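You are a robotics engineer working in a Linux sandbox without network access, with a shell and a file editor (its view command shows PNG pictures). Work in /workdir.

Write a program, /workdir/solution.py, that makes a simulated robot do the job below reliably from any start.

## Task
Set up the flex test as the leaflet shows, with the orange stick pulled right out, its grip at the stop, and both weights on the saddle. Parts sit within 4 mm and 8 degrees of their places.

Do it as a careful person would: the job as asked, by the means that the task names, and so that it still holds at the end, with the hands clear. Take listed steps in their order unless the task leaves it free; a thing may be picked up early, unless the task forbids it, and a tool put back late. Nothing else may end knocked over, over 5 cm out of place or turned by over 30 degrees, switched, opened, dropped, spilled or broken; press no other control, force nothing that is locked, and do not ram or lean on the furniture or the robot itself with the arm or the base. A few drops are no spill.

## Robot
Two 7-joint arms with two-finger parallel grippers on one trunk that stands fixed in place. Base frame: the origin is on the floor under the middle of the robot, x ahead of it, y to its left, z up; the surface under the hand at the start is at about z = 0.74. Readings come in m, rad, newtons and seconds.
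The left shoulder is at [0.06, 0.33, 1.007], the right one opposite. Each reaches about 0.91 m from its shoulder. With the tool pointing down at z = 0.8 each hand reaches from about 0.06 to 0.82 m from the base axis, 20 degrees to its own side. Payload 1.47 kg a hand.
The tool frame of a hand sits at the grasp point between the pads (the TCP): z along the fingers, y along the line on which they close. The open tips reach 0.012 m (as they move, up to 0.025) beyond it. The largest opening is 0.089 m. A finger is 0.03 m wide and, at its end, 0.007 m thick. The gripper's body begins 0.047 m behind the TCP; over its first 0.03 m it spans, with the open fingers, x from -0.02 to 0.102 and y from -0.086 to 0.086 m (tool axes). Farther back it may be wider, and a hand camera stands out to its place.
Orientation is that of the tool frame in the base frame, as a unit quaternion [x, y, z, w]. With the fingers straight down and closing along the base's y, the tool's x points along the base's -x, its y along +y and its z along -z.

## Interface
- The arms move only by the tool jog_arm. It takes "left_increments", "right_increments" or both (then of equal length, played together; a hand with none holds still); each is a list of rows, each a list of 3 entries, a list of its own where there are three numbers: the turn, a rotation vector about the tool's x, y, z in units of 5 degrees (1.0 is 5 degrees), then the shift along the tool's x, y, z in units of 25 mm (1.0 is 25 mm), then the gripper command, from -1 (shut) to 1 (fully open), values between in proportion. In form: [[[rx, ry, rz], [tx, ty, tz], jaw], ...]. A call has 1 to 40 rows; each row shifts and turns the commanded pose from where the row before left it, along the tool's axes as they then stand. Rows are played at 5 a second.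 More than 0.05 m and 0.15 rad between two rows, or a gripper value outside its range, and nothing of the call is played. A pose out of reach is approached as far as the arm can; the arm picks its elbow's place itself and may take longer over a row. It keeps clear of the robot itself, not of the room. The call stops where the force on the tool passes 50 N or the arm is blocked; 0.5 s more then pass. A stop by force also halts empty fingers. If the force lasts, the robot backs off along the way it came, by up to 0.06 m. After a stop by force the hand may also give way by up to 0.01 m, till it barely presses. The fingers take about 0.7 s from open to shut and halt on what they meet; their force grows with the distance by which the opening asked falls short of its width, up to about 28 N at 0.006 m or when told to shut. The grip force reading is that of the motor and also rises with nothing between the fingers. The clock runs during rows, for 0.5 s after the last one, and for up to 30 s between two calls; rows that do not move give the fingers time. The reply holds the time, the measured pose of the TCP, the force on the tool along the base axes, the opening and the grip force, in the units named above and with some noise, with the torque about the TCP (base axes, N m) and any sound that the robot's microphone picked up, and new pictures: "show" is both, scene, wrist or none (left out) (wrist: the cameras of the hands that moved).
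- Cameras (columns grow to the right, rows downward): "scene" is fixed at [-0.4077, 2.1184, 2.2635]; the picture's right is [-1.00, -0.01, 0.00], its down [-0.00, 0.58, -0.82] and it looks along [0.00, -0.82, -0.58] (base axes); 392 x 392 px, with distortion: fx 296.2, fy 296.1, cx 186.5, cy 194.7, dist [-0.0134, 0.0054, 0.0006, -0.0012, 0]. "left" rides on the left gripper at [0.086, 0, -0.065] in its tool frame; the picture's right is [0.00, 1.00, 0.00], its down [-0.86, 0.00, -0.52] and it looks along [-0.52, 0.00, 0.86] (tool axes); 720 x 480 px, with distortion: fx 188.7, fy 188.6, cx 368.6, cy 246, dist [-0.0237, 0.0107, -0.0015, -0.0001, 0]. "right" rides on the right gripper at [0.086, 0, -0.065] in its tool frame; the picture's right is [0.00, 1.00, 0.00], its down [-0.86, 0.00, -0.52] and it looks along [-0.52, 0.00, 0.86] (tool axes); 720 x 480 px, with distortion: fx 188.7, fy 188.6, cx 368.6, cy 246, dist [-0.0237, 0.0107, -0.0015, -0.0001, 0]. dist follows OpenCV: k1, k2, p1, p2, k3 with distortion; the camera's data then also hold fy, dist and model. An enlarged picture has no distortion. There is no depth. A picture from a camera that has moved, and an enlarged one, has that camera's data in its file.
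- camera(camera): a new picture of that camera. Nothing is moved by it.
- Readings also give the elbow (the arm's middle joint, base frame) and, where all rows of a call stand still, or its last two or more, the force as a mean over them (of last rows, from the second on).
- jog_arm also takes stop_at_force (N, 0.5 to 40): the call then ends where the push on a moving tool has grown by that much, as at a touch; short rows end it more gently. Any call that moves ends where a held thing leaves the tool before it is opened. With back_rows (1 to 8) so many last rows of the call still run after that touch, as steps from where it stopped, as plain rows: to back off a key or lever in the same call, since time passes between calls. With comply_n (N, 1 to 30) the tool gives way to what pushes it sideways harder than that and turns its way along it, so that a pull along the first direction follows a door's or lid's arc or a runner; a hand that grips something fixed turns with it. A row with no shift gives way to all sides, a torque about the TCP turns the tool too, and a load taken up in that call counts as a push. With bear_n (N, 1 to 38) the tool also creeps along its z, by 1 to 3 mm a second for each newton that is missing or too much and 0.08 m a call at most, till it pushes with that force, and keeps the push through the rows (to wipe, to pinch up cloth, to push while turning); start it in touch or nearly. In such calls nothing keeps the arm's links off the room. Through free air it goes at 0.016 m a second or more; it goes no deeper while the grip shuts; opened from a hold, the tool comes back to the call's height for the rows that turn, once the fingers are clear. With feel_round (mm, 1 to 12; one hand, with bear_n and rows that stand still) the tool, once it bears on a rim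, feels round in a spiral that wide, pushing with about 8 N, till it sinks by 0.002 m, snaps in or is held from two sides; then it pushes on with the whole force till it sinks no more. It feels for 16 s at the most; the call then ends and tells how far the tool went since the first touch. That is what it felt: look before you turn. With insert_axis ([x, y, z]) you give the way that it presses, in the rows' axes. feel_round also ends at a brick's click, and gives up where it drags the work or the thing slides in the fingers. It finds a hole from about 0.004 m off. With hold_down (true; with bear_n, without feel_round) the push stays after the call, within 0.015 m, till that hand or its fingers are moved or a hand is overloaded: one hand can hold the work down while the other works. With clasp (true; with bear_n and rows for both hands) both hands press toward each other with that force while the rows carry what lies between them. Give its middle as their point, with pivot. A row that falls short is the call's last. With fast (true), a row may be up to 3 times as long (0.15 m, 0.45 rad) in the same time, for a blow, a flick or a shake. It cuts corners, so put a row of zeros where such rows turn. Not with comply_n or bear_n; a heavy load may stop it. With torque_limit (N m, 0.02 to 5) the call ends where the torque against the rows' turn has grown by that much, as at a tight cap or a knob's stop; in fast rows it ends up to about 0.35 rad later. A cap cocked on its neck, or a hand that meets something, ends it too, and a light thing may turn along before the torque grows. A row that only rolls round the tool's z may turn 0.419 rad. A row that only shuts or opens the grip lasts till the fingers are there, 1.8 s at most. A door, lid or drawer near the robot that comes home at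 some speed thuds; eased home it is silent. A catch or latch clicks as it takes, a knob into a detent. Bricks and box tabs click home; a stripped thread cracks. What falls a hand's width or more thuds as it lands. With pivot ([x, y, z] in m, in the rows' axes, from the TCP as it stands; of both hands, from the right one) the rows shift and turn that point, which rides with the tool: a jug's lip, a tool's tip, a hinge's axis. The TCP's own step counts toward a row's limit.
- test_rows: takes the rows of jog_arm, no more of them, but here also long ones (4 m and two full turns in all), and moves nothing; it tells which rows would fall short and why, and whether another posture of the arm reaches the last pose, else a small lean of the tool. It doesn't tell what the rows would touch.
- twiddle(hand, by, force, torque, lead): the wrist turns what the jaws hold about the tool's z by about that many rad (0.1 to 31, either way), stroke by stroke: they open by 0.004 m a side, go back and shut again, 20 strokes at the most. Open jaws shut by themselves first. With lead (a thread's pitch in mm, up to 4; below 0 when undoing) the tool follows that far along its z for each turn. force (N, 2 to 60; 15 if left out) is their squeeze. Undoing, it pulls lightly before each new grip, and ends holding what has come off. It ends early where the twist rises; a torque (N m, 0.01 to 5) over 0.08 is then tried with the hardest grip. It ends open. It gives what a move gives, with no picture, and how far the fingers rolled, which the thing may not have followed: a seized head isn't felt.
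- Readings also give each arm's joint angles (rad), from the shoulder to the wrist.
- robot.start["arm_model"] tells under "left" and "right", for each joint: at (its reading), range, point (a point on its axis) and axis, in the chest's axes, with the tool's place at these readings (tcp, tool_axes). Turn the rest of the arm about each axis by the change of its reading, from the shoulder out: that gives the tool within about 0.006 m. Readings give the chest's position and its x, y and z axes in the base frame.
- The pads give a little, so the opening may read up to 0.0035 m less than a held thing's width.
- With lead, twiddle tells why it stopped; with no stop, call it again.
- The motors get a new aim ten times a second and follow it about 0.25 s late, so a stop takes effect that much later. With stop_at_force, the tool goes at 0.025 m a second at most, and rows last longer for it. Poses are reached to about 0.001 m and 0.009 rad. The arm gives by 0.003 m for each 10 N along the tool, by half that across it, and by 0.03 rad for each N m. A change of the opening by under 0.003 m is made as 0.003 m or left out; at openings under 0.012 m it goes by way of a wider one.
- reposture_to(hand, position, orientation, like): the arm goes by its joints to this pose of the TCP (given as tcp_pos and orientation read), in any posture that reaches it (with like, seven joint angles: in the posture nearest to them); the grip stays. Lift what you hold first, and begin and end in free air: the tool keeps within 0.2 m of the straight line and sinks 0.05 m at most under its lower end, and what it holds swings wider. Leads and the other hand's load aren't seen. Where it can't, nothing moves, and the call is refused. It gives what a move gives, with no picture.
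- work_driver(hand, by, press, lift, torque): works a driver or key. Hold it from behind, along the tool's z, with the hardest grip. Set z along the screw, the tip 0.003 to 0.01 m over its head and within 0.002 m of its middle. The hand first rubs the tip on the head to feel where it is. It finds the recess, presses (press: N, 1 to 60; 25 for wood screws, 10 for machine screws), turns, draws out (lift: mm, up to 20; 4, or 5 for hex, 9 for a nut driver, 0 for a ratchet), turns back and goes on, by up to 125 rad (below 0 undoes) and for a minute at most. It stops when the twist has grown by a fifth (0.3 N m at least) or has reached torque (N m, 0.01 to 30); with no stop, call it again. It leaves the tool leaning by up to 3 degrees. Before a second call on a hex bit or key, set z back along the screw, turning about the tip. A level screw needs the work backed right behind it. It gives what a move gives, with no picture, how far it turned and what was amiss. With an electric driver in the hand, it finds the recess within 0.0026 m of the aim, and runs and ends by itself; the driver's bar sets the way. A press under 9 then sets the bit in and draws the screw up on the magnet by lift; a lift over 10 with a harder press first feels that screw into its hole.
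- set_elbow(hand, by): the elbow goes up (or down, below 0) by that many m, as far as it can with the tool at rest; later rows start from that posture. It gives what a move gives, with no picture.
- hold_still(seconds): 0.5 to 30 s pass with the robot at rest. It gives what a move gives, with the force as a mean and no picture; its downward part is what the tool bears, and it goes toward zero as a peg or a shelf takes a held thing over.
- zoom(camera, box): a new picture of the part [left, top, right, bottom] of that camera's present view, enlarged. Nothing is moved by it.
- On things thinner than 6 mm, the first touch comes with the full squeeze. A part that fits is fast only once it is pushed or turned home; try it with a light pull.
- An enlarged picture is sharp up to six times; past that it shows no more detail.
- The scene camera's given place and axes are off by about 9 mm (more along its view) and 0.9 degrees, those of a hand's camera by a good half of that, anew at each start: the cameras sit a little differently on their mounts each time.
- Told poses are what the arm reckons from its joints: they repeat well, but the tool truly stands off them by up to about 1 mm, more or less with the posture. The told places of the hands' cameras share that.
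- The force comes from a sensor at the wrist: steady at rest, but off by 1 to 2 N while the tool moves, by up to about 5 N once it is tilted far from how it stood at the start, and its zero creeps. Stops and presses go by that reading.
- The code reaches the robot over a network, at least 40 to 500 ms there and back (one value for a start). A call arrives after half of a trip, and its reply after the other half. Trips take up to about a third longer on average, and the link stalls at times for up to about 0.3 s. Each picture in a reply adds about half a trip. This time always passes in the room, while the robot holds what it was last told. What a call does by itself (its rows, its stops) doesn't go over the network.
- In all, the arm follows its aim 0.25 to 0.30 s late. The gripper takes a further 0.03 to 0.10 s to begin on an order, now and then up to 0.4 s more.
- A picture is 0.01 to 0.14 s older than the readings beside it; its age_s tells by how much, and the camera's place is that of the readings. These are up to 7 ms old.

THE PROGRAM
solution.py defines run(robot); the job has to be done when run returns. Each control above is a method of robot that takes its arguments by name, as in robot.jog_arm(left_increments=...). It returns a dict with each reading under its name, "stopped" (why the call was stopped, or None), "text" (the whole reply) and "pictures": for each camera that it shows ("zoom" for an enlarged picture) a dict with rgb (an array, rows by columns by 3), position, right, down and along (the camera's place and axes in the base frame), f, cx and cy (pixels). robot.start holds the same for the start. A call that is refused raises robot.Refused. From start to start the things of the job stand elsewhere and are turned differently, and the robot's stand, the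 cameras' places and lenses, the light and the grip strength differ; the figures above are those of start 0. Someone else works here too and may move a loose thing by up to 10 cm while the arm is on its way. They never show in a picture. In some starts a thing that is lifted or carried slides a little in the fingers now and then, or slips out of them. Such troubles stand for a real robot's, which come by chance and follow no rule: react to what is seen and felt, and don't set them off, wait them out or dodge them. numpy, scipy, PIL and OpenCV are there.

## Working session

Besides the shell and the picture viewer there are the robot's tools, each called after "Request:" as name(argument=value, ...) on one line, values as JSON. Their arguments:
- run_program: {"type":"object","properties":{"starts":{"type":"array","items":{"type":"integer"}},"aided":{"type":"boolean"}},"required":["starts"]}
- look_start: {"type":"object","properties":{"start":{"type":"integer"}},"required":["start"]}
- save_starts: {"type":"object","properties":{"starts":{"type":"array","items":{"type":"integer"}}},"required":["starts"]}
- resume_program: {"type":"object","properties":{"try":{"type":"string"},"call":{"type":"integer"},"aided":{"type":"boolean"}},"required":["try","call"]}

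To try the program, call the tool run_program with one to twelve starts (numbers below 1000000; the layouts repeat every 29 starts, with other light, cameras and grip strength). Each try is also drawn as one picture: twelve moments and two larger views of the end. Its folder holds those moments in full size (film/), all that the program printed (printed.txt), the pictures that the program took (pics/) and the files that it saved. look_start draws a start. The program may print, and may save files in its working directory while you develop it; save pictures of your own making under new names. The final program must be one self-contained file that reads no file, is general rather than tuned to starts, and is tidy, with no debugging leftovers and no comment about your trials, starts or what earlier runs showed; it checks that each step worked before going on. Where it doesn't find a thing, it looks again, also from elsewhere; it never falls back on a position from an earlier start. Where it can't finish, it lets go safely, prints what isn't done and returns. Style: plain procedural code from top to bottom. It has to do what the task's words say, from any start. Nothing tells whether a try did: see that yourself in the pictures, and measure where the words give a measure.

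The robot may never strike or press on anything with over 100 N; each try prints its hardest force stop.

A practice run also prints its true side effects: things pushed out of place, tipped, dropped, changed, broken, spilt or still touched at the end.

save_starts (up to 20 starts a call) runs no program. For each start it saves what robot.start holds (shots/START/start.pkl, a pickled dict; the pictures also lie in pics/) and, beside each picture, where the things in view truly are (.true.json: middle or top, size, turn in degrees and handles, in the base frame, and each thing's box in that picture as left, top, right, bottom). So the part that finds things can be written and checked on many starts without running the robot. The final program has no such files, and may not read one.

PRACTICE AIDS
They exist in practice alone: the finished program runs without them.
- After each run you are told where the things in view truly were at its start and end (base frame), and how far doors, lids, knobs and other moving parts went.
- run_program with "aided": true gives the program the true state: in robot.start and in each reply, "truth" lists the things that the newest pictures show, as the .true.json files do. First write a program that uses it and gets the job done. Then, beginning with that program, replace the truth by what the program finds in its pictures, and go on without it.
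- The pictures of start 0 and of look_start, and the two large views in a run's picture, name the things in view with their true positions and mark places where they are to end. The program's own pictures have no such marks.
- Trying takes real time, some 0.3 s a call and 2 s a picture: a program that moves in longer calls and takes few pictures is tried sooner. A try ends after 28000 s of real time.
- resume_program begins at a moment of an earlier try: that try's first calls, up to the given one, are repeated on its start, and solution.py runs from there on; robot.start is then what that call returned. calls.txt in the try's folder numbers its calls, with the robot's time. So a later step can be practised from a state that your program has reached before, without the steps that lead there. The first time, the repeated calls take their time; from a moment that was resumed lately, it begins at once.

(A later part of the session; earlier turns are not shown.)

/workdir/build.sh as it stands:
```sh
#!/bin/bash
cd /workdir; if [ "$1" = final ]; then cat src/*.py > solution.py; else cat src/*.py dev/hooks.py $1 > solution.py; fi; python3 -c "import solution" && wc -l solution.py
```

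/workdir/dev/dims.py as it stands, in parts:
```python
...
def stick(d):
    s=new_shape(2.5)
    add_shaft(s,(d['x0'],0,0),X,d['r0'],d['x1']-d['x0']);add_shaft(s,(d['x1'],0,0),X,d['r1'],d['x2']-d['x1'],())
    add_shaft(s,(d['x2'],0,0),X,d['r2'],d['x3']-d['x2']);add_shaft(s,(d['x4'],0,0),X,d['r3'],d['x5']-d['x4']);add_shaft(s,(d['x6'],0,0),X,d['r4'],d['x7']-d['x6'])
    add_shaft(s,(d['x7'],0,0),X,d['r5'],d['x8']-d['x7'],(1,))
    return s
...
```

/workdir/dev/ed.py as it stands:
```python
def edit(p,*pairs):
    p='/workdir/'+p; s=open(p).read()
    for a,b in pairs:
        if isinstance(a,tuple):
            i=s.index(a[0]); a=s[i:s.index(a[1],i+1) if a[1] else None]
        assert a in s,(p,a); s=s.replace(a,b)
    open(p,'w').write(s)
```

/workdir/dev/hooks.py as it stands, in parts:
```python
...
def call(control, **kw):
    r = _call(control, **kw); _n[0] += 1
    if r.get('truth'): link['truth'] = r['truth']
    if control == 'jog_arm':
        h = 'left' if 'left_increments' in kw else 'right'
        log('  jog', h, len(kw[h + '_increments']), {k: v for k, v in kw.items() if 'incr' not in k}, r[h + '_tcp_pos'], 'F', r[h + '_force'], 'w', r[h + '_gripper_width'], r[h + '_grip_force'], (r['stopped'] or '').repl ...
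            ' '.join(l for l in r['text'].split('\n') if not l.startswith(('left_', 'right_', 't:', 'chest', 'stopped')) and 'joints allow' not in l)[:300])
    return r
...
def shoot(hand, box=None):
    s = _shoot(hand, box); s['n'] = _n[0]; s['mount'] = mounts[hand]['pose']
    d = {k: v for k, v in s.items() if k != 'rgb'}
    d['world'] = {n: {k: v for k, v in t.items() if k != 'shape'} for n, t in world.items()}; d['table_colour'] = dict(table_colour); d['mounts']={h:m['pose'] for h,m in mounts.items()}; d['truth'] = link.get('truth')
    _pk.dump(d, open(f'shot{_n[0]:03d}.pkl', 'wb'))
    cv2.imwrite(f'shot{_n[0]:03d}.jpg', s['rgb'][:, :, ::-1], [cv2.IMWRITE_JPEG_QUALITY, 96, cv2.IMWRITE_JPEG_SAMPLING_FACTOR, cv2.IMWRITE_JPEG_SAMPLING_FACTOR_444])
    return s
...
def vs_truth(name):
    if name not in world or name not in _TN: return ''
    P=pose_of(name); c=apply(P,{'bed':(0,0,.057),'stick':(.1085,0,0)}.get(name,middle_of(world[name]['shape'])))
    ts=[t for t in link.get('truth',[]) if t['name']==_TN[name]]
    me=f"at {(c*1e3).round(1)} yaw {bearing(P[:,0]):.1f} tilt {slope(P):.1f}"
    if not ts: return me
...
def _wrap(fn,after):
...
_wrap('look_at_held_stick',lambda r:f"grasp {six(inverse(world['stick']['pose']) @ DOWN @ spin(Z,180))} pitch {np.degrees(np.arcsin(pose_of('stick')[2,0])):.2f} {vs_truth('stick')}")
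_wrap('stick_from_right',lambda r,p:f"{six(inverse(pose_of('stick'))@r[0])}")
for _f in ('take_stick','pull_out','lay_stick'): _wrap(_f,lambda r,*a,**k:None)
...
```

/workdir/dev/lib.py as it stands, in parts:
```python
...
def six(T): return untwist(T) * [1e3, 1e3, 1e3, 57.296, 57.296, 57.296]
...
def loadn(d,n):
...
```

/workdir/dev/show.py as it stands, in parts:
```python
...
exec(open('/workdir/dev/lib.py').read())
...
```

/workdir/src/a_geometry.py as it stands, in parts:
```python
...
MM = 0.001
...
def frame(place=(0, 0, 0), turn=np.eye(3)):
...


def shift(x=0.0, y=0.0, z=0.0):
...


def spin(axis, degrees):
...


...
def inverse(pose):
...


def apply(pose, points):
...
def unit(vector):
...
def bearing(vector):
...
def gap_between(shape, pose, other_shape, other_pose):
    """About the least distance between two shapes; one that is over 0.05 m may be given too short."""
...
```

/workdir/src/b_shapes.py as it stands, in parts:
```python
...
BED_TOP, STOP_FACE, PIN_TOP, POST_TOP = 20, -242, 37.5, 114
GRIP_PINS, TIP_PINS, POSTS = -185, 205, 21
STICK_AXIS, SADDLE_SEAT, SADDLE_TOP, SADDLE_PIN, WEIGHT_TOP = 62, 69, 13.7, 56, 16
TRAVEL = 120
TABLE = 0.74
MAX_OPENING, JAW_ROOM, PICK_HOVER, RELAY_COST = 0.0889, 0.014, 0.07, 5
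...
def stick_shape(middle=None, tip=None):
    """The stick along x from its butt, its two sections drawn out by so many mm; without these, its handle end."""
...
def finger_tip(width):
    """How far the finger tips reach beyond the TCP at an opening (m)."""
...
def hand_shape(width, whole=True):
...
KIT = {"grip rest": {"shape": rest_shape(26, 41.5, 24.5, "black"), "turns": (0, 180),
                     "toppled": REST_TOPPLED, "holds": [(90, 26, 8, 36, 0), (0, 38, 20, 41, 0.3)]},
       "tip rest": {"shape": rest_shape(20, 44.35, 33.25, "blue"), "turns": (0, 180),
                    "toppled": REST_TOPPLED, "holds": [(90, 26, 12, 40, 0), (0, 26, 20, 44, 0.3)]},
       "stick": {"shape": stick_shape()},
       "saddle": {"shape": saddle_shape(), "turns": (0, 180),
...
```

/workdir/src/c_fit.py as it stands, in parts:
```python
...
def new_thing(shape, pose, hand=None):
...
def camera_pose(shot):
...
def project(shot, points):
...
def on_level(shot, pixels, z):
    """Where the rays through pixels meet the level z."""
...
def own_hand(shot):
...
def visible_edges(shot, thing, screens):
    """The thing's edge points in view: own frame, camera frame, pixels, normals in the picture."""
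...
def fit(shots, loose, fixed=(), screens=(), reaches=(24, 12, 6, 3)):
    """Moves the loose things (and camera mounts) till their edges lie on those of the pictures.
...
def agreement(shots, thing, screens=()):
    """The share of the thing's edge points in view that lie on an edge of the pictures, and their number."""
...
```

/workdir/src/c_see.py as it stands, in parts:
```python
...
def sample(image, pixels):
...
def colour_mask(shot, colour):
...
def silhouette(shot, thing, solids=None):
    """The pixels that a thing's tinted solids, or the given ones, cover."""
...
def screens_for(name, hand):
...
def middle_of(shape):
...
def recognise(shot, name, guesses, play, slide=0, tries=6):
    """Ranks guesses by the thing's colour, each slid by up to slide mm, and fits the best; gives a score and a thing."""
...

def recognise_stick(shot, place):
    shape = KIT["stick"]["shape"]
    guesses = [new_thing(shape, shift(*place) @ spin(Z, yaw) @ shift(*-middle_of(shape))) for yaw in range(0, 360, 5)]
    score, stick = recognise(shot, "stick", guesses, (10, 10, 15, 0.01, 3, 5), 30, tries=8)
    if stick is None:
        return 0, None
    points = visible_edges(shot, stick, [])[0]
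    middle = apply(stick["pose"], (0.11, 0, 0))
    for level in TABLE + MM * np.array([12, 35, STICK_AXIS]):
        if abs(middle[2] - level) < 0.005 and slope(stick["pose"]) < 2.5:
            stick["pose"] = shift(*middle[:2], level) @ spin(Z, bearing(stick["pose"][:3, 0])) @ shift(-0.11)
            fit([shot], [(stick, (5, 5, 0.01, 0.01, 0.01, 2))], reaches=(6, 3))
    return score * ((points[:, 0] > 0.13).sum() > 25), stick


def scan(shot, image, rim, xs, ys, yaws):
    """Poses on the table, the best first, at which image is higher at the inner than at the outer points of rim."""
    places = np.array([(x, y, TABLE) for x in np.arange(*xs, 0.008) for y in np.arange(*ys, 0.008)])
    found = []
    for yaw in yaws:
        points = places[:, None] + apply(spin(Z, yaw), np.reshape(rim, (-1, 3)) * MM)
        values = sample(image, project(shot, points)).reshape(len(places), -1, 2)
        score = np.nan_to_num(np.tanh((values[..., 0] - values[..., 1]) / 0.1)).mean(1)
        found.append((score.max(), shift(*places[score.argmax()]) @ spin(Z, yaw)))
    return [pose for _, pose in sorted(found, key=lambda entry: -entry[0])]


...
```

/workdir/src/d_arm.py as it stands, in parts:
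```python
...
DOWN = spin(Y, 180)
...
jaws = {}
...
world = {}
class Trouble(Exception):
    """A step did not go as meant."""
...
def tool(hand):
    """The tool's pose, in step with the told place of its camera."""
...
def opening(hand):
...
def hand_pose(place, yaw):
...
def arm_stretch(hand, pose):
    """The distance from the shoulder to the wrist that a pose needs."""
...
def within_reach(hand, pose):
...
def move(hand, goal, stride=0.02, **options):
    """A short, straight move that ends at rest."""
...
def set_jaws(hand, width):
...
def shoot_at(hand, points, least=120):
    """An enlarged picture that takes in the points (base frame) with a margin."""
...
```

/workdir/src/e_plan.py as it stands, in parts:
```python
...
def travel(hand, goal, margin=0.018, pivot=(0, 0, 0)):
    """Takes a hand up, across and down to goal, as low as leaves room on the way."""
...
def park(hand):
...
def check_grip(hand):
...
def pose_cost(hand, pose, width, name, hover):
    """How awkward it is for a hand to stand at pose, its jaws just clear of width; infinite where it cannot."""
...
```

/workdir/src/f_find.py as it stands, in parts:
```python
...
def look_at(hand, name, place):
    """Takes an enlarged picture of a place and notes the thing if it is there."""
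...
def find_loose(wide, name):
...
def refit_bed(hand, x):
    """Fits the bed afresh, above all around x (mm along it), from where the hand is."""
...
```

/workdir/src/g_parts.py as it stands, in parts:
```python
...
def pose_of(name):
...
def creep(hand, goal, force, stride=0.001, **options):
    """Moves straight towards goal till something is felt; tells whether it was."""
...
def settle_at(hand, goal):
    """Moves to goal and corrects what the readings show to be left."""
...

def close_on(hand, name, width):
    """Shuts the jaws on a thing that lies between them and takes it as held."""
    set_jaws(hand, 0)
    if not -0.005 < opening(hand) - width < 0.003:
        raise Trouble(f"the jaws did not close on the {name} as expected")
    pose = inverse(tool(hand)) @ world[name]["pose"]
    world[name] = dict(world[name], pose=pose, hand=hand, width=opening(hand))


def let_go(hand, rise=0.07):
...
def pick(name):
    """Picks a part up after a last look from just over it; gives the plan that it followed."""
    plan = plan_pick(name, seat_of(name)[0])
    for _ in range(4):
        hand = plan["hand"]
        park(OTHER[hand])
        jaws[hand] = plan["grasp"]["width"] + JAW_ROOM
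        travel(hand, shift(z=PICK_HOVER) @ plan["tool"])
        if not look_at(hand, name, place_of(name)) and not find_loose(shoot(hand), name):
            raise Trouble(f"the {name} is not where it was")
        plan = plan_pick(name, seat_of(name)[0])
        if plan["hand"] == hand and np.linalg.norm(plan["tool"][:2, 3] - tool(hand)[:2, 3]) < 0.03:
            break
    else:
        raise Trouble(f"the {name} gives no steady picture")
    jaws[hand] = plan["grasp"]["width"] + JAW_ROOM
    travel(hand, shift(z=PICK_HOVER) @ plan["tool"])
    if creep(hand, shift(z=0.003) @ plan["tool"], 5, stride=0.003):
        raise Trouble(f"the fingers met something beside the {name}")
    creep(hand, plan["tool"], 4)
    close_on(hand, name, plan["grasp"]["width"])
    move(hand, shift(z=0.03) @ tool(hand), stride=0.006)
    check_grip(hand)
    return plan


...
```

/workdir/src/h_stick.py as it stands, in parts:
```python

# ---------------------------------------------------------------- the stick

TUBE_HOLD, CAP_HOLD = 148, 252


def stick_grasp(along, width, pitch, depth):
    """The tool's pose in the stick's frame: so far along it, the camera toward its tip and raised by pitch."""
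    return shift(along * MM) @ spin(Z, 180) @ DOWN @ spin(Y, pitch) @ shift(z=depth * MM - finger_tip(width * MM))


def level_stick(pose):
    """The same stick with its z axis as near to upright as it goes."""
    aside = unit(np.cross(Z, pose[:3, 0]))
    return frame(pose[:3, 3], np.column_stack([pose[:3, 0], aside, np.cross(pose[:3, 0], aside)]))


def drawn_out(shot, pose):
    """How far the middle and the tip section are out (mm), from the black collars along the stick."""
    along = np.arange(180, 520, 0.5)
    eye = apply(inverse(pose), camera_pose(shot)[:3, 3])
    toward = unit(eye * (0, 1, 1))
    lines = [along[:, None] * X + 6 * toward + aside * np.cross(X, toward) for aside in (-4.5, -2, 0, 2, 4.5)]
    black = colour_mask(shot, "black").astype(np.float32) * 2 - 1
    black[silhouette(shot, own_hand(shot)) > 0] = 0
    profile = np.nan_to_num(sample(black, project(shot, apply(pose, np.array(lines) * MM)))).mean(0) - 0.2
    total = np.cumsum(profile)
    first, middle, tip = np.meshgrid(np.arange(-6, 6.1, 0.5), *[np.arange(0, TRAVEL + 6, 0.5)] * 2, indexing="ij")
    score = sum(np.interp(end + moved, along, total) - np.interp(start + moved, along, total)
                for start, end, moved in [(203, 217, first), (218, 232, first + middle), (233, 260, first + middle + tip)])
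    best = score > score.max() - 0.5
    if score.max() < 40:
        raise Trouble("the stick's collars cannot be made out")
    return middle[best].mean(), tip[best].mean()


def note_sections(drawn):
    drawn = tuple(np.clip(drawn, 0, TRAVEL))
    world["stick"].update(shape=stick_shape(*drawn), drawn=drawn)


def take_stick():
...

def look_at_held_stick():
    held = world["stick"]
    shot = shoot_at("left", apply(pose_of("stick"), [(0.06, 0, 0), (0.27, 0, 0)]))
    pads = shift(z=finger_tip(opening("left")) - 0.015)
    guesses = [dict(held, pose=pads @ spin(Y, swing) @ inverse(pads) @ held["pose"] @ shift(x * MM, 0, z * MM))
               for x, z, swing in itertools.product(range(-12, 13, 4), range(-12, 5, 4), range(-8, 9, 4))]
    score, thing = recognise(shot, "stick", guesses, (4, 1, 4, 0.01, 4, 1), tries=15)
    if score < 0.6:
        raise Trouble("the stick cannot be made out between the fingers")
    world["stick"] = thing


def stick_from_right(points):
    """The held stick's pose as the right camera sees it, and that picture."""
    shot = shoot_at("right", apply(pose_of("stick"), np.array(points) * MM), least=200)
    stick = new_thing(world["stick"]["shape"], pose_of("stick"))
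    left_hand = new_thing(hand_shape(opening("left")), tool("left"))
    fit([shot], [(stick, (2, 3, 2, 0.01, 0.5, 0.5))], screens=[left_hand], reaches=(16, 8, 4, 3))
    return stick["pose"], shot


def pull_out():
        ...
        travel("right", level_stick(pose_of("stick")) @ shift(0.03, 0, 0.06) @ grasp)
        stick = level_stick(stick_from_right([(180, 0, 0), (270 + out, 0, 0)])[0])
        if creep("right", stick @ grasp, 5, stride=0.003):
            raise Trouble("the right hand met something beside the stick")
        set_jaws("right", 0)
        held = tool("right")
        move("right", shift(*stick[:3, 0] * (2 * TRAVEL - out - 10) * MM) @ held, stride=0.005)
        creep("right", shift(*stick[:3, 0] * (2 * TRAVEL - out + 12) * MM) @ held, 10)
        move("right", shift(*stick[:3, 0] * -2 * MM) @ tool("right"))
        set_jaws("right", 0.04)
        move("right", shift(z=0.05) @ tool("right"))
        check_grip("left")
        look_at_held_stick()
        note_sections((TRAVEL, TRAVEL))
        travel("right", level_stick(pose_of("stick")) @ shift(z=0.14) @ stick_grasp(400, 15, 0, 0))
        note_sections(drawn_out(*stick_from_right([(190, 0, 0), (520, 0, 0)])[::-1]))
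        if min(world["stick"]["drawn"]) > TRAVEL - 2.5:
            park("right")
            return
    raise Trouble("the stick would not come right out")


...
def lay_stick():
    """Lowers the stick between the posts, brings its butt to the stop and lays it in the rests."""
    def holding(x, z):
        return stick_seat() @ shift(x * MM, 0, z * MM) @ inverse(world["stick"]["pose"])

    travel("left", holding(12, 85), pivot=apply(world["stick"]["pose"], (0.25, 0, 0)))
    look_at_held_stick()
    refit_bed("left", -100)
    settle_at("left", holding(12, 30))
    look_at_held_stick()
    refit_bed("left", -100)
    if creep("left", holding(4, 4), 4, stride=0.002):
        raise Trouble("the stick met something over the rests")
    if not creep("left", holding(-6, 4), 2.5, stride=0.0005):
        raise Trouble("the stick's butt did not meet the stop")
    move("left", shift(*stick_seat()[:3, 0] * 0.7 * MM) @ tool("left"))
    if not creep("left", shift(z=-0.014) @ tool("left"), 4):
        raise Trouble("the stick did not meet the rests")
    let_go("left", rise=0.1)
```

View /tmp/m.png

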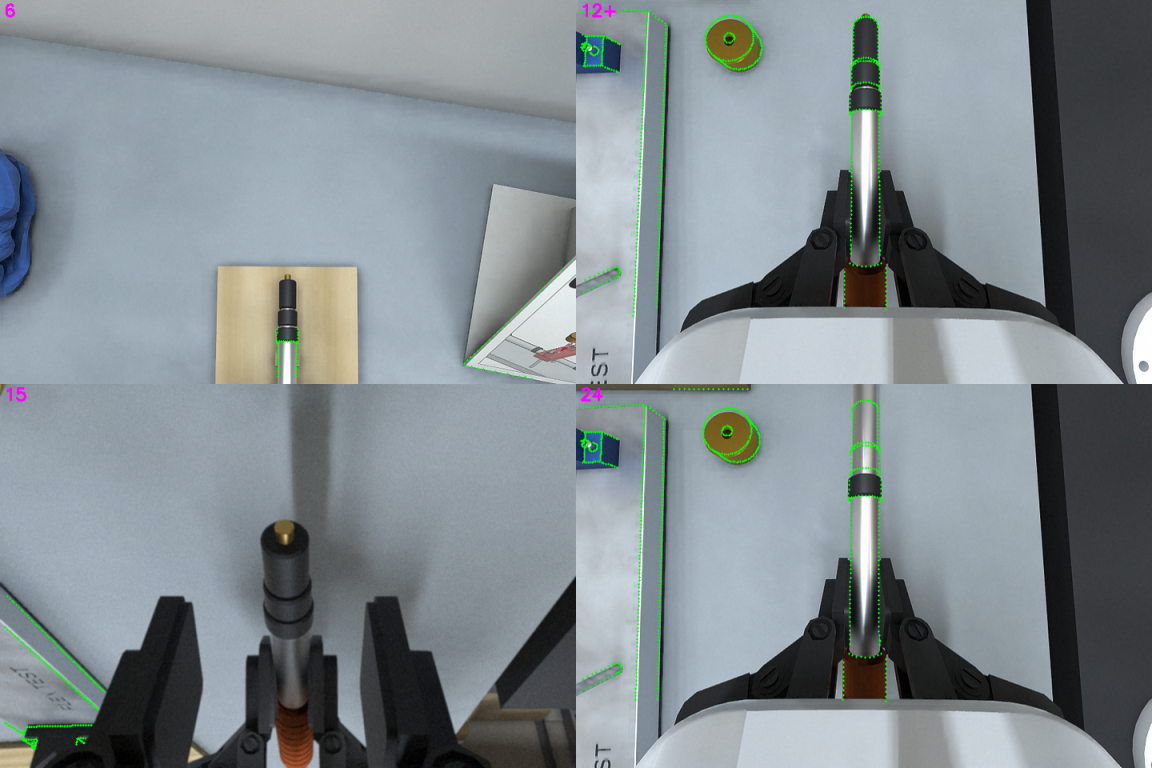

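```bash
cd /workdir && cat > /tmp/a.py <<'EOF'
exec(open('/workdir/dev/lib.py').read())
d=glob.glob('/workdir/runs/018*')[0]
for n in (5,12,15,24):
    s=loadn(d,n); print(n,s['hand'],s['tool'][:3,3]*1e3, six(inverse(DOWN)@s['tool'])[3:], [ {k:v for k,v in t.items() if k not in('box','boxes','name')} for t in s['truth'] if 'stick' in t['name']])
EOF
python3 /tmp/a.py
```

```text
5 left [638.55 638.39 982.16] [-51.39   4.14 163.28] [{'centre': [0.603, 0.633, 0.775], 'size': [0.217, 0.024, 0.024], 'yaw': 9.0, 'tilt': 0, 'foot_top_z': [0.763, 0.787]}, {'centre': [0.634, 0.638, 0.775], 'handles': [[0.719, 0.651, 0.775]], 'moves': 'slides', 'axis': [0.99, 0.16, 0.0], 'now': 0.0, 'shut_open': [0.0, 0.12]}, {'centre': [0.66, 0.642, 0.775], 'handles': [[0.741, 0.655, 0.775]], 'moves': 'slides', 'axis': [0.99, 0.16, 0.0], 'now': 0.0, 'shut_open': [0.0, 0.12]}, {'centre': [0.628, 0.637, 0.756], 'size': [0.14, 0.3, 0.032], 'yaw': -81.0, 'tilt': 0, 'foot_top_z': [0.74, 0.772]}]
12 left [357.91 187.02 818.69] [ 27.12  27.87 -87.26] [{'centre': [0.358, 0.224, 0.811], 'size': [0.217, 0.024, 0.024], 'yaw': -90.0, 'tilt': 0, 'foot_top_z': [0.799, 0.823]}, {'centre': [0.358, 0.192, 0.811], 'handles': [[0.358, 0.106, 0.811]], 'moves': 'slides', 'axis': [0.0, -1.0, 0.0], 'now': 0.0, 'shut_open': [0.0, 0.12]}, {'centre': [0.358, 0.166, 0.811], 'handles': [[0.358, 0.084, 0.811]], 'moves': 'slides', 'axis': [0.0, -1.0, 0.0], 'now': 0.0, 'shut_open': [0.0, 0.12]}]
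15 right [358.78  43.84 877.48] [-17.25 -17.08 -88.35] [{'centre': [0.36, 0.223, 0.814], 'size': [0.217, 0.024, 0.024], 'yaw': -90.0, 'tilt': 1, 'foot_top_z': [0.801, 0.827]}, {'centre': [0.36, 0.192, 0.813], 'handles': [[0.359, 0.106, 0.813]], 'moves': 'slides', 'axis': [-0.01, -1.0, -0.01], 'now': 0.0, 'shut_open': [0.0, 0.12]}, {'centre': [0.36, 0.165, 0.813], 'handles': [[0.359, 0.084, 0.812]], 'moves': 'slides', 'axis': [-0.01, -1.0, -0.01], 'now': 0.0, 'shut_open': [0.0, 0.12]}]
24 left [358.31 181.45 820.59] [ 27.45  27.17 -86.64] [{'centre': [0.359, 0.218, 0.813], 'size': [0.217, 0.024, 0.024], 'yaw': -90.0, 'tilt': 0, 'foot_top_z': [0.801, 0.826]}, {'centre': [0.357, -0.08, 0.814], 'handles': [[0.357, -0.161, 0.814]], 'moves': 'slides', 'axis': [-0.01, -1.0, 0.0], 'now': 0.1198, 'shut_open': [0.0, 0.12]}, {'centre': [0.358, 0.067, 0.813], 'handles': [[0.357, -0.019, 0.814]], 'moves': 'slides', 'axis': [-0.01, -1.0, 0.0], 'now': 0.12, 'shut_open': [0.0, 0.12]}]
```

```bash
cd /workdir && python3 - <<'EOF'
exec(open('/workdir/dev/ed.py').read())
edit('src/h_stick.py',
 (('def look_at_held_stick','def stick_from_right'),'''def look_at_held_stick():
    """Finds how the stick sits between the fingers, however far its sections are out."""
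    held, pads = world["stick"], shift(z=finger_tip(opening("left")) - 0.015)
    shot = shoot_at("left", apply(pose_of("stick"), [(0.06, 0, 0), (0.27, 0, 0)]))
    poses = [pads @ spin(Y, swing) @ inverse(pads) @ held["pose"] @ shift(x * MM, 0, z * MM)
             for x, z, swing in itertools.product(range(-12, 13, 4), range(-12, 5, 4), range(-8, 9, 4))]
    for shape in (held["shape"], stick_shape(TRAVEL, TRAVEL), stick_shape(0, TRAVEL), stick_shape(0, 0)):
        guesses = [dict(held, shape=shape, pose=pose) for pose in poses]
        score, thing = recognise(shot, "stick", guesses, (3, 1, 3, 0.01, 3, 1), tries=15)
        if score > 0.65:
            held["pose"] = thing["pose"]
            return
    raise Trouble("the stick cannot be made out between the fingers")


'''),
 ('''        move("right", shift(*stick[:3, 0] * -2 * MM) @ tool("right"))\n''',''),
 ('''        look_at_held_stick()
        note_sections((TRAVEL, TRAVEL))
''','''        note_sections((TRAVEL, TRAVEL))
        look_at_held_stick()
'''),
 ('holding(4, 4), 4','holding(7, 4), 4'),('holding(-6, 4)','holding(-8, 4)'))
EOF
python3 dev/resume.py 017 85 "take_stick(); pull_out(); lay_stick()
for n in ('saddle','first weight','second weight'): mount(n)
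for h in SIDE: park(h)"
```

```text
1529 solution.py
```

Request:
resume_program(try="017_start1", call=83, aided=true)

```text
start 1: the program ran to its end; ended at 231 s after 28 calls; force stops 0; side effects: flex stick is still touched; picture: runs/019_start1/film.png
truly, at the start (base frame, m): flex test bed middle [0.591, 0.271, 0.797], turned -87.0 degrees; orange test stick middle [0.603, 0.633, 0.775], turned 9.0 degrees; grip rest middle [0.605, -0.053, 0.77], turned -91.0 degrees; tip rest middle [0.58, -0.117, 0.771], turned -9.0 degrees; load saddle middle [0.711, -0.108, 0.777], turned -91.0 degrees; disc weight middle [0.482, 0.045, 0.748], turned 127.0 degrees; disc weight middle [0.546, -0.231, 0.748], turned 87.0 degrees; flex test leaflet middle [0.796, 0.258, 0.873], turned -92.0 degrees
truly, at the end (base frame, m): flex test bed middle [0.591, 0.271, 0.797], turned -87.0 degrees; orange test stick middle [0.585, 0.395, 0.888], turned -87.0 degrees; grip rest middle [0.583, 0.456, 0.781], turned -87.0 degrees; tip rest middle [0.602, 0.066, 0.782], turned -87.0 degrees; disc weight middle [0.482, 0.045, 0.748], turned 127.0 degrees; orange test stick middle section middle [0.593, 0.244, 0.893], slid to 0.12 (shut 0.0, open 0.12); flex test leaflet middle [0.796, 0.258, 0.873], turned -92.0 degrees; orange test stick tip section middle [0.6, 0.098, 0.898], slid to 0.12 (shut 0.0, open 0.12); stick board middle [0.628, 0.637, 0.756], turned -81.0 degrees
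truly, parts that move: orange test stick middle section slides from 0 (shut) to 120 (open) mm: 0 at the start, 0 to 120 on the way, 120 at the end; orange test stick tip section slides from 0 (shut) to 120 (open) mm: 0 at the start, 0 to 120 on the way, 120 at the end
TROUBLE the stick cannot be made out between the fingers
```

```bash
cd /workdir && cut -c1-230 runs/019_start1/log.txt | tail -n +18; ls runs/019_start1/*.jpg | xargs -n1 basename | tr '\n' ' '; python3 dev/show.py 019 25 28 28:stick 28- && echo ok
```

```text
[208.6 #19]   jog right 7 {} [0.3582, -0.1527, 0.822] F [0.2, 3.7, -1.0] w 0.0155 27.6  
[214.2 #20]   jog right 25 {'stop_at_force': 10} [0.3575, -0.17, 0.8213] F [0.2, 0.4, -0.2] w 0.0155 27.4 stopped in row 24 (right hand): TOUCH 
[216.4 #21]   jog right 5 {} [0.3586, -0.1699, 0.8212] F [0.0, 0.2, -0.1] w 0.0405 0.1  
[217.9 #22]   jog right 4 {} [0.3582, -0.17, 0.8718] F [0.0, 0.1, 0.2] w 0.0405 0.1  
[217.9 #23] recognise    stick n=175 score 0.71 (0.5s)
[217.9 #23] look_at_held_stick grasp [142.76   0.17  10.56   0.   -36.4    0.  ] pitch -1.86 at [359.1 215.6 811.6] yaw -90.2 tilt 1.9 | err [ 0.1 -2.4 -2.4] tyaw -90.0 ttilt 0 (2.1s)
[221.0 #24]   jog right 7 {} [0.3585, -0.0811, 0.9665] F [-0.2, 0.4, -0.1] w 0.0405 0.0  
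[221.0 #25] stick_from_right [-0.67  0.01  1.17 -0.   -0.76  0.08] (1.1s)
[221.0 #25] drawn_out [119.8 121.2] [] (0.1s)
[226.1 #26]   jog right 19 {} [0.3604, -0.5202, 1.0401] F [0.0, 0.4, 0.0] w 0.0405 0.1  
[230.4 #27]   jog left 17 {} [0.5873, 0.3586, 0.8971] F [0.2, -0.3, -2.0] w 0.0168 28.0  
[230.4 #28] recognise    stick n=175 score 0.59 (0.5s)
[230.4 #28] recognise    stick n=175 score 0.60 (0.5s)
[230.4 #28] recognise    stick n=175 score 0.28 (0.5s)
[230.4 #28] recognise    stick n=175 score 0.16 (0.5s)
[230.4 #28] TROUBLE in look_at_held_stick the stick cannot be made out between the fingers
shot002.jpg shot003.jpg shot005.jpg shot006.jpg shot012.jpg shot015.jpg shot023.jpg shot025.jpg shot028.jpg ok
```

View /tmp/m.png

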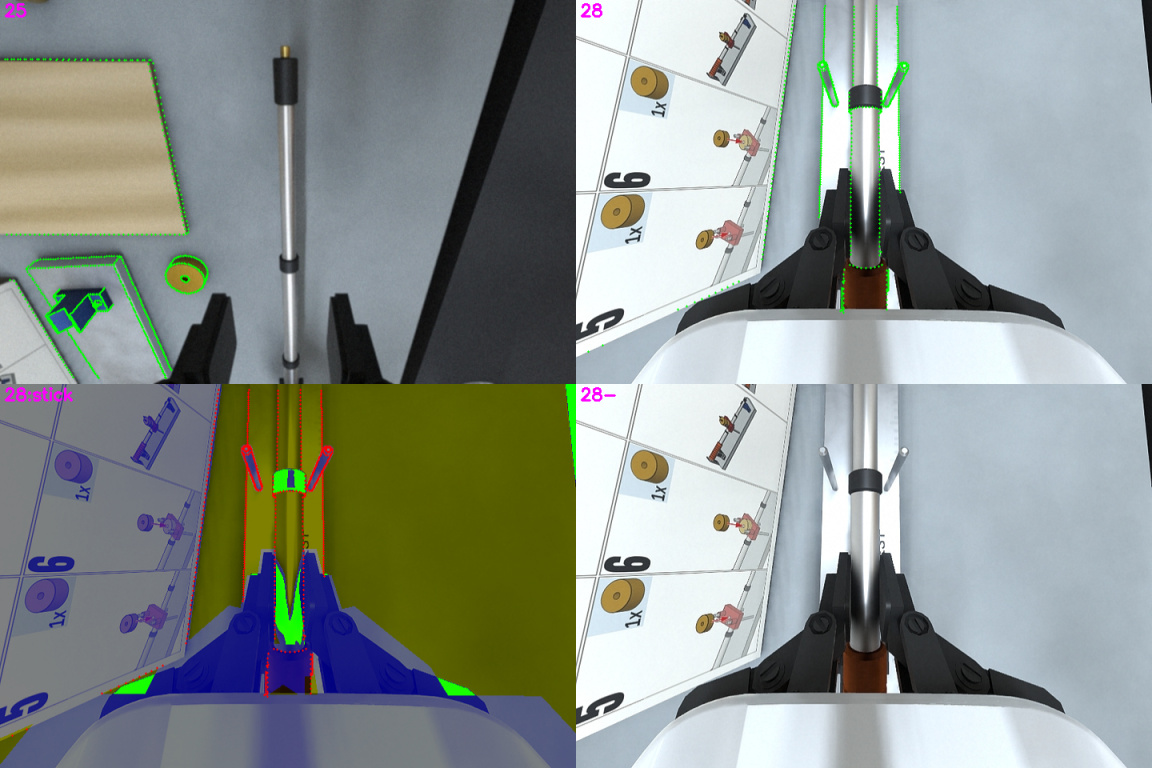

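```bash
cd /workdir && python3 - <<'EOF'
exec(open('/workdir/dev/ed.py').read())
edit('src/c_see.py',(('def recognise_stick','def scan('),'''def recognise_stick(shot, place):
    shape, pixel = KIT["stick"]["shape"], project(shot, place)
    guesses = [new_thing(shape, shift(*on_level(shot, pixel, TABLE + z)) @ spin(Z, yaw) @ shift(*-middle_of(shape)))
               for z in (0.012, 0.035, 0.062) for yaw in range(0, 360, 5)]
    score, stick = recognise(shot, "stick", guesses, (10, 10, 10, 0.01, 2, 5), 30, tries=12)
    if stick is None or (visible_edges(shot, stick, [])[0][:, 0] > 0.13).sum() < 25:
        return 0, None
    return score, stick


'''))
open('/workdir/src/h_stick.py','w').write('''

# ---------------------------------------------------------------- the stick

STATION = shift(0.36, 0.33, TABLE + 0.07) @ spin(Z, -90)


def stick_grasp(along, pitch, depth):
    """The tool's pose in the stick's frame: so far along it, the camera toward its tip and raised by pitch."""
    return shift(along * MM) @ spin(Z, 180) @ DOWN @ spin(Y, pitch) @ shift(z=depth * MM - finger_tip(TUBE))


def cap_grasp():
    return stick_grasp(252 + sum(world["stick"]["drawn"]), -25, 16)


def stick_seat():
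    return world["bed"]["pose"] @ shift(STOP_FACE * MM, 0, STICK_AXIS * MM)


def along_stick(*stations):
    return apply(pose_of("stick"), np.outer(stations, X) * MM)


def level_stick(pose):
    """The same stick with its z axis as near to upright as it goes."""
    aside = unit(np.cross(Z, pose[:3, 0]))
    return frame(pose[:3, 3], np.column_stack([pose[:3, 0], aside, np.cross(pose[:3, 0], aside)]))


def drawn_out(shot, pose):
    """How far the middle and the tip section are out (mm), from the black collars along the stick."""
    along = np.arange(180, 520, 0.5)
    eye = apply(inverse(pose), camera_pose(shot)[:3, 3])
    toward = unit(eye * (0, 1, 1))
    lines = [along[:, None] * X + 6 * toward + aside * np.cross(X, toward) for aside in (-4.5, -2, 0, 2, 4.5)]
    black = colour_mask(shot, "black").astype(np.float32) * 2 - 1
    black[silhouette(shot, own_hand(shot)) > 0] = 0
    total = np.cumsum(np.nan_to_num(sample(black, project(shot, apply(pose, np.array(lines) * MM)))).mean(0) - 0.2)
    first, middle, tip = np.meshgrid(np.arange(-6, 6.1, 0.5), *[np.arange(0, TRAVEL + 6, 0.5)] * 2, indexing="ij")
    collars = [(203, 217, first), (218, 232, first + middle), (233, 260, first + middle + tip)]
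    score = sum(np.interp(end + moved, along, total) - np.interp(start + moved, along, total)
                for start, end, moved in collars)
    if score.max() < 40:
        raise Trouble("the stick's collars cannot be made out")
    best = score > score.max() - 0.5
    return middle[best].mean(), tip[best].mean()


def note_sections(drawn):
    drawn = tuple(np.clip(drawn, 0, TRAVEL))
    world["stick"].update(shape=stick_shape(*drawn), drawn=drawn)


def right_out():
    return min(world["stick"]["drawn"]) > TRAVEL - 2.5


def survey_stick():
    """Finds the pose and the length of the lying stick from two places over it."""
    def view(aside):
        middle = along_stick(170)[0] + 0.2 * Z
        poses = [hand_pose(middle, bearing(pose_of("stick")[:3, 0]) + turn) @ shift(aside - 0.086) for turn in (90, -90)]
        return min(poses, key=lambda pose: (not within_reach("left", pose), arm_stretch("left", pose)))

    park("right")
    jaws["left"] = MAX_OPENING
    for _ in range(3):
        travel("left", view(-0.04))
        if not look_at("left", "stick", along_stick(60)[0]) and not find_loose(shoot("left"), "stick"):
            raise Trouble("the stick is not where it was")
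        if np.linalg.norm((view(-0.04) - tool("left"))[:3, 3]) < 0.03:
            break
    shots = [shoot_at("left", along_stick(-20, 230))]
    move("left", tool("left") @ shift(0.09))
    shots.append(shoot_at("left", along_stick(-20, 230)))
    stick, screens = world["stick"], screens_for("stick", "left")
    fit(shots, [(stick, (5, 5, 15, 0.01, 5, 5))], screens=screens, reaches=(30, 20, 12, 6, 3))
    if agreement(shots, stick, screens)[0] < 0.6:
        raise Trouble("the stick gives no steady picture")
    shots.append(shoot_at("left", along_stick(180, 520)))
    note_sections(drawn_out(shots[-1], stick["pose"]))
    fit(shots, [(stick, (1, 1, 2, 0.01, 1, 1))], screens=screens, reaches=(6, 3))
    stick["pose"] = level_stick(stick["pose"])


def take_stick():
    """Takes the stick by its tube with the left hand, leaving room at the cap for the right one."""
    holds, hand = [], hand_shape(0.04)
    for along, pitch, depth in itertools.product((148, 138, 165, 180), (35, 20, 10), (15, 11, 8, 5.5)):
        grasp = stick_grasp(along, pitch, depth)
        if gap_between(hand, grasp, hand, cap_grasp()) > 0.018:
            cost = pose_cost("left", pose_of("stick") @ grasp, TUBE, "stick", PICK_HOVER)
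            holds.append((cost + abs(along - 148) / 20 + (35 - pitch) / 20 + (15 - depth) / 3, pose_of("stick") @ grasp))
    cost, goal = min(holds, key=lambda hold: hold[0])
    if not np.isfinite(cost):
        raise Trouble("the left hand cannot get at the stick")
    jaws["left"] = TUBE + JAW_ROOM
    travel("left", shift(z=PICK_HOVER) @ goal)
    reach_down("left", goal, "stick")
    close_on("left", "stick", TUBE)
    move("left", shift(z=0.04) @ tool("left"), stride=0.006)
    check_grip("left")


def look_at_held_stick():
    """Finds how the stick sits between the fingers, however far its sections are out."""
    held, pads = world["stick"], shift(z=finger_tip(opening("left")) - 0.015)
    shot = shoot_at("left", along_stick(60, 270))
    poses = [pads @ spin(Y, swing) @ inverse(pads) @ held["pose"] @ shift(x * MM, 0, z * MM)
             for x, z, swing in itertools.product(range(-12, 13, 4), range(-12, 5, 4), range(-8, 9, 4))]
    for shape in (held["shape"], stick_shape(TRAVEL, TRAVEL), stick_shape(0, TRAVEL), stick_shape(0, 0)):
        for tried, enough in (([held["pose"]], 0.55), (poses, 0.5)):
            guesses = [dict(held, shape=shape, pose=pose) for pose in tried]
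            score, thing = recognise(shot, "stick", guesses, (3, 0.5, 3, 0.01, 0.3, 0.3), tries=15)
            if score > enough:
                held["pose"] = thing["pose"]
                return
    raise Trouble("the stick cannot be made out between the fingers")


def stick_from_right(start, end):
    """An enlarged picture of the held stick from the right camera, and the stick's pose in it."""
    shot = shoot_at("right", along_stick(start, end), least=200)
    stick = new_thing(world["stick"]["shape"], pose_of("stick"))
    left_hand = new_thing(hand_shape(opening("left")), tool("left"))
    fit([shot], [(stick, (2, 3, 2, 0.01, 0.5, 0.5))], screens=[left_hand], reaches=(16, 8, 4, 3))
    return shot, level_stick(stick["pose"])


def pull_out():
    """The left hand holds the stick in front of the robot, and the right hand draws it out by its cap."""
    travel("left", STATION @ inverse(world["stick"]["pose"]))
    for _ in range(4):
        look_at_held_stick()
        move("left", STATION @ inverse(world["stick"]["pose"]), stride=0.01)
        out = sum(world["stick"]["drawn"])
        jaws["right"] = 0.04
        travel("right", level_stick(pose_of("stick")) @ shift(0.03, 0, 0.06) @ cap_grasp())
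        stick = stick_from_right(180, 270 + out)[1]
        if creep("right", stick @ cap_grasp(), 5, stride=0.003):
            raise Trouble("the right hand met something beside the stick")
        set_jaws("right", 0)
        start, way = tool("right"), stick[:3, 0] * MM
        creep("right", shift(*way * (2 * TRAVEL - out + 15)) @ start, 14, stride=0.004)
        set_jaws("right", 0.04)
        move("right", shift(z=0.05) @ tool("right"))
        check_grip("left")
        note_sections((TRAVEL, TRAVEL))
        look_at_held_stick()
        travel("right", level_stick(pose_of("stick")) @ shift(z=0.14) @ stick_grasp(400, 0, 0))
        note_sections(drawn_out(*stick_from_right(190, 520)))
        if right_out():
            park("right")
            return
    raise Trouble("the stick would not come right out")


def lay_stick():
    """Lowers the stick between the posts, tip first so that it levels itself, and draws it back to the stop."""
    def holding(x, z):
        pose = stick_seat() @ shift((x + 57) * MM, 0, z * MM) @ spin(Y, 1.2) @ shift(-57 * MM)
        return pose @ inverse(world["stick"]["pose"])

    travel("left", holding(10, 88), pivot=apply(world["stick"]["pose"], (0.25, 0, 0)))
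    for z in (32, 14):
        look_at_held_stick()
        refit_bed("left", -100)
        settle_at("left", holding(10, z))
    if not creep("left", holding(10, -10), 5):
        raise Trouble("the stick did not meet the rests")
    if tool("left")[2, 3] > holding(10, 7)[2, 3]:
        raise Trouble("the stick met something over the rests")
    move("left", shift(z=0.003) @ tool("left"))
    way = stick_seat()[:3, 0] * MM
    if not creep("left", shift(*way * -20) @ tool("left"), 2.5, stride=0.0005):
        raise Trouble("the stick's butt did not meet the stop")
    creep("left", shift(*way * 0.3 - 0.008 * Z) @ tool("left"), 3)
    let_go("left", rise=0.1)


def stick_is_laid():
    """Looks whether the stick lies right out in both rests with its butt at the stop."""
    survey_stick()
    refit_bed("left", GRIP_PINS)
    butt, tip = apply(inverse(stick_seat()), along_stick(0, 450)) / MM
    return right_out() and abs(butt[0]) < 2.2 and max(abs(butt[1]), abs(tip[1])) < 3 and max(butt[2], tip[2]) < 6


def mount_stick():
    survey_stick()
    take_stick()
    if not right_out():
        pull_out()
    lay_stick()
    if not stick_is_laid():
        raise Trouble("the stick does not lie as it should")
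''')
edit('src/b_shapes.py',('TRAVEL = 120\n','TRAVEL, TUBE = 120, 0.0168\n'))
edit('src/g_parts.py',('''    if creep(hand, shift(z=0.003) @ plan["tool"], 5, stride=0.003):
        raise Trouble(f"the fingers met something beside the {name}")
    creep(hand, plan["tool"], 4)
''','''    reach_down(hand, plan["tool"], name)
'''),('def close_on(','''def reach_down(hand, goal, name):
    if creep(hand, shift(z=0.004) @ goal, 5, stride=0.003):
        raise Trouble(f"the fingers met something beside the {name}")
    if creep(hand, goal, 4):
        move(hand, shift(z=0.001) @ tool(hand))


def close_on('''))
edit('dev/hooks.py',("""_wrap('stick_from_right',lambda r,p:f"{six(inverse(pose_of('stick'))@r[0])}")""",
"""_wrap('stick_from_right',lambda r,*p:f"{six(inverse(pose_of('stick'))@r[1])}")
_wrap('survey_stick',lambda r:f"{vs_truth('stick')}")
_wrap('agreement',lambda r,s,t,*a:f"   stick agreement {r}" if t is world.get('stick') else None)
_wrap('stick_is_laid',lambda r:f"{r} {apply(inverse(stick_seat()), along_stick(0, 450)).ravel() / MM}")"""),
("'F', r[h + '_force'],","'F', r[h + '_force'], 'T', r[h + '_ft_torque'],"))
EOF
python3 dev/resume.py 017 85 "mount_stick()
for n in ('saddle','first weight','second weight'): mount(n)
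for h in SIDE: park(h)"
```

```text
1586 solution.py
```

Request:
resume_program(try="017_start1", call=83, aided=true)

```text
start 1: the program ran to its end; ended at 280 s after 53 calls; force stops 0; side effects: none; picture: runs/020_start1/film.png
truly, at the start (base frame, m): flex test bed middle [0.591, 0.271, 0.797], turned -87.0 degrees; orange test stick middle [0.603, 0.633, 0.775], turned 9.0 degrees; grip rest middle [0.605, -0.053, 0.77], turned -91.0 degrees; tip rest middle [0.58, -0.117, 0.771], turned -9.0 degrees; load saddle middle [0.711, -0.108, 0.777], turned -91.0 degrees; disc weight middle [0.482, 0.045, 0.748], turned 127.0 degrees; disc weight middle [0.546, -0.231, 0.748], turned 87.0 degrees; flex test leaflet middle [0.796, 0.258, 0.873], turned -92.0 degrees
truly, at the end (base frame, m): flex test bed middle [0.591, 0.271, 0.797], turned -87.0 degrees; orange test stick middle [0.585, 0.404, 0.802], turned -87.0 degrees; grip rest middle [0.583, 0.456, 0.781], turned -87.0 degrees; tip rest middle [0.602, 0.066, 0.782], turned -87.0 degrees; load saddle middle [0.711, -0.108, 0.777], turned -91.0 degrees; disc weight middle [0.482, 0.045, 0.748], turned 127.0 degrees; disc weight middle [0.546, -0.231, 0.748], turned 87.0 degrees; weight board middle [0.62, -0.093, 0.744], turned -91.0 degrees; orange test stick tip section middle [0.6, 0.106, 0.802], slid to 0.12 (shut 0.0, open 0.12); orange test stick middle section middle [0.593, 0.253, 0.802], slid to 0.12 (shut 0.0, open 0.12); flex test leaflet middle [0.796, 0.258, 0.873], turned -92.0 degrees
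truly, parts that move: orange test stick middle section slides from 0 (shut) to 120 (open) mm: 0 at the start, 0 to 120 on the way, 120 at the end; orange test stick tip section slides from 0 (shut) to 120 (open) mm: 0 at the start, 0 to 120 on the way, 120 at the end
TROUBLE the left hand did not get through (None)
```

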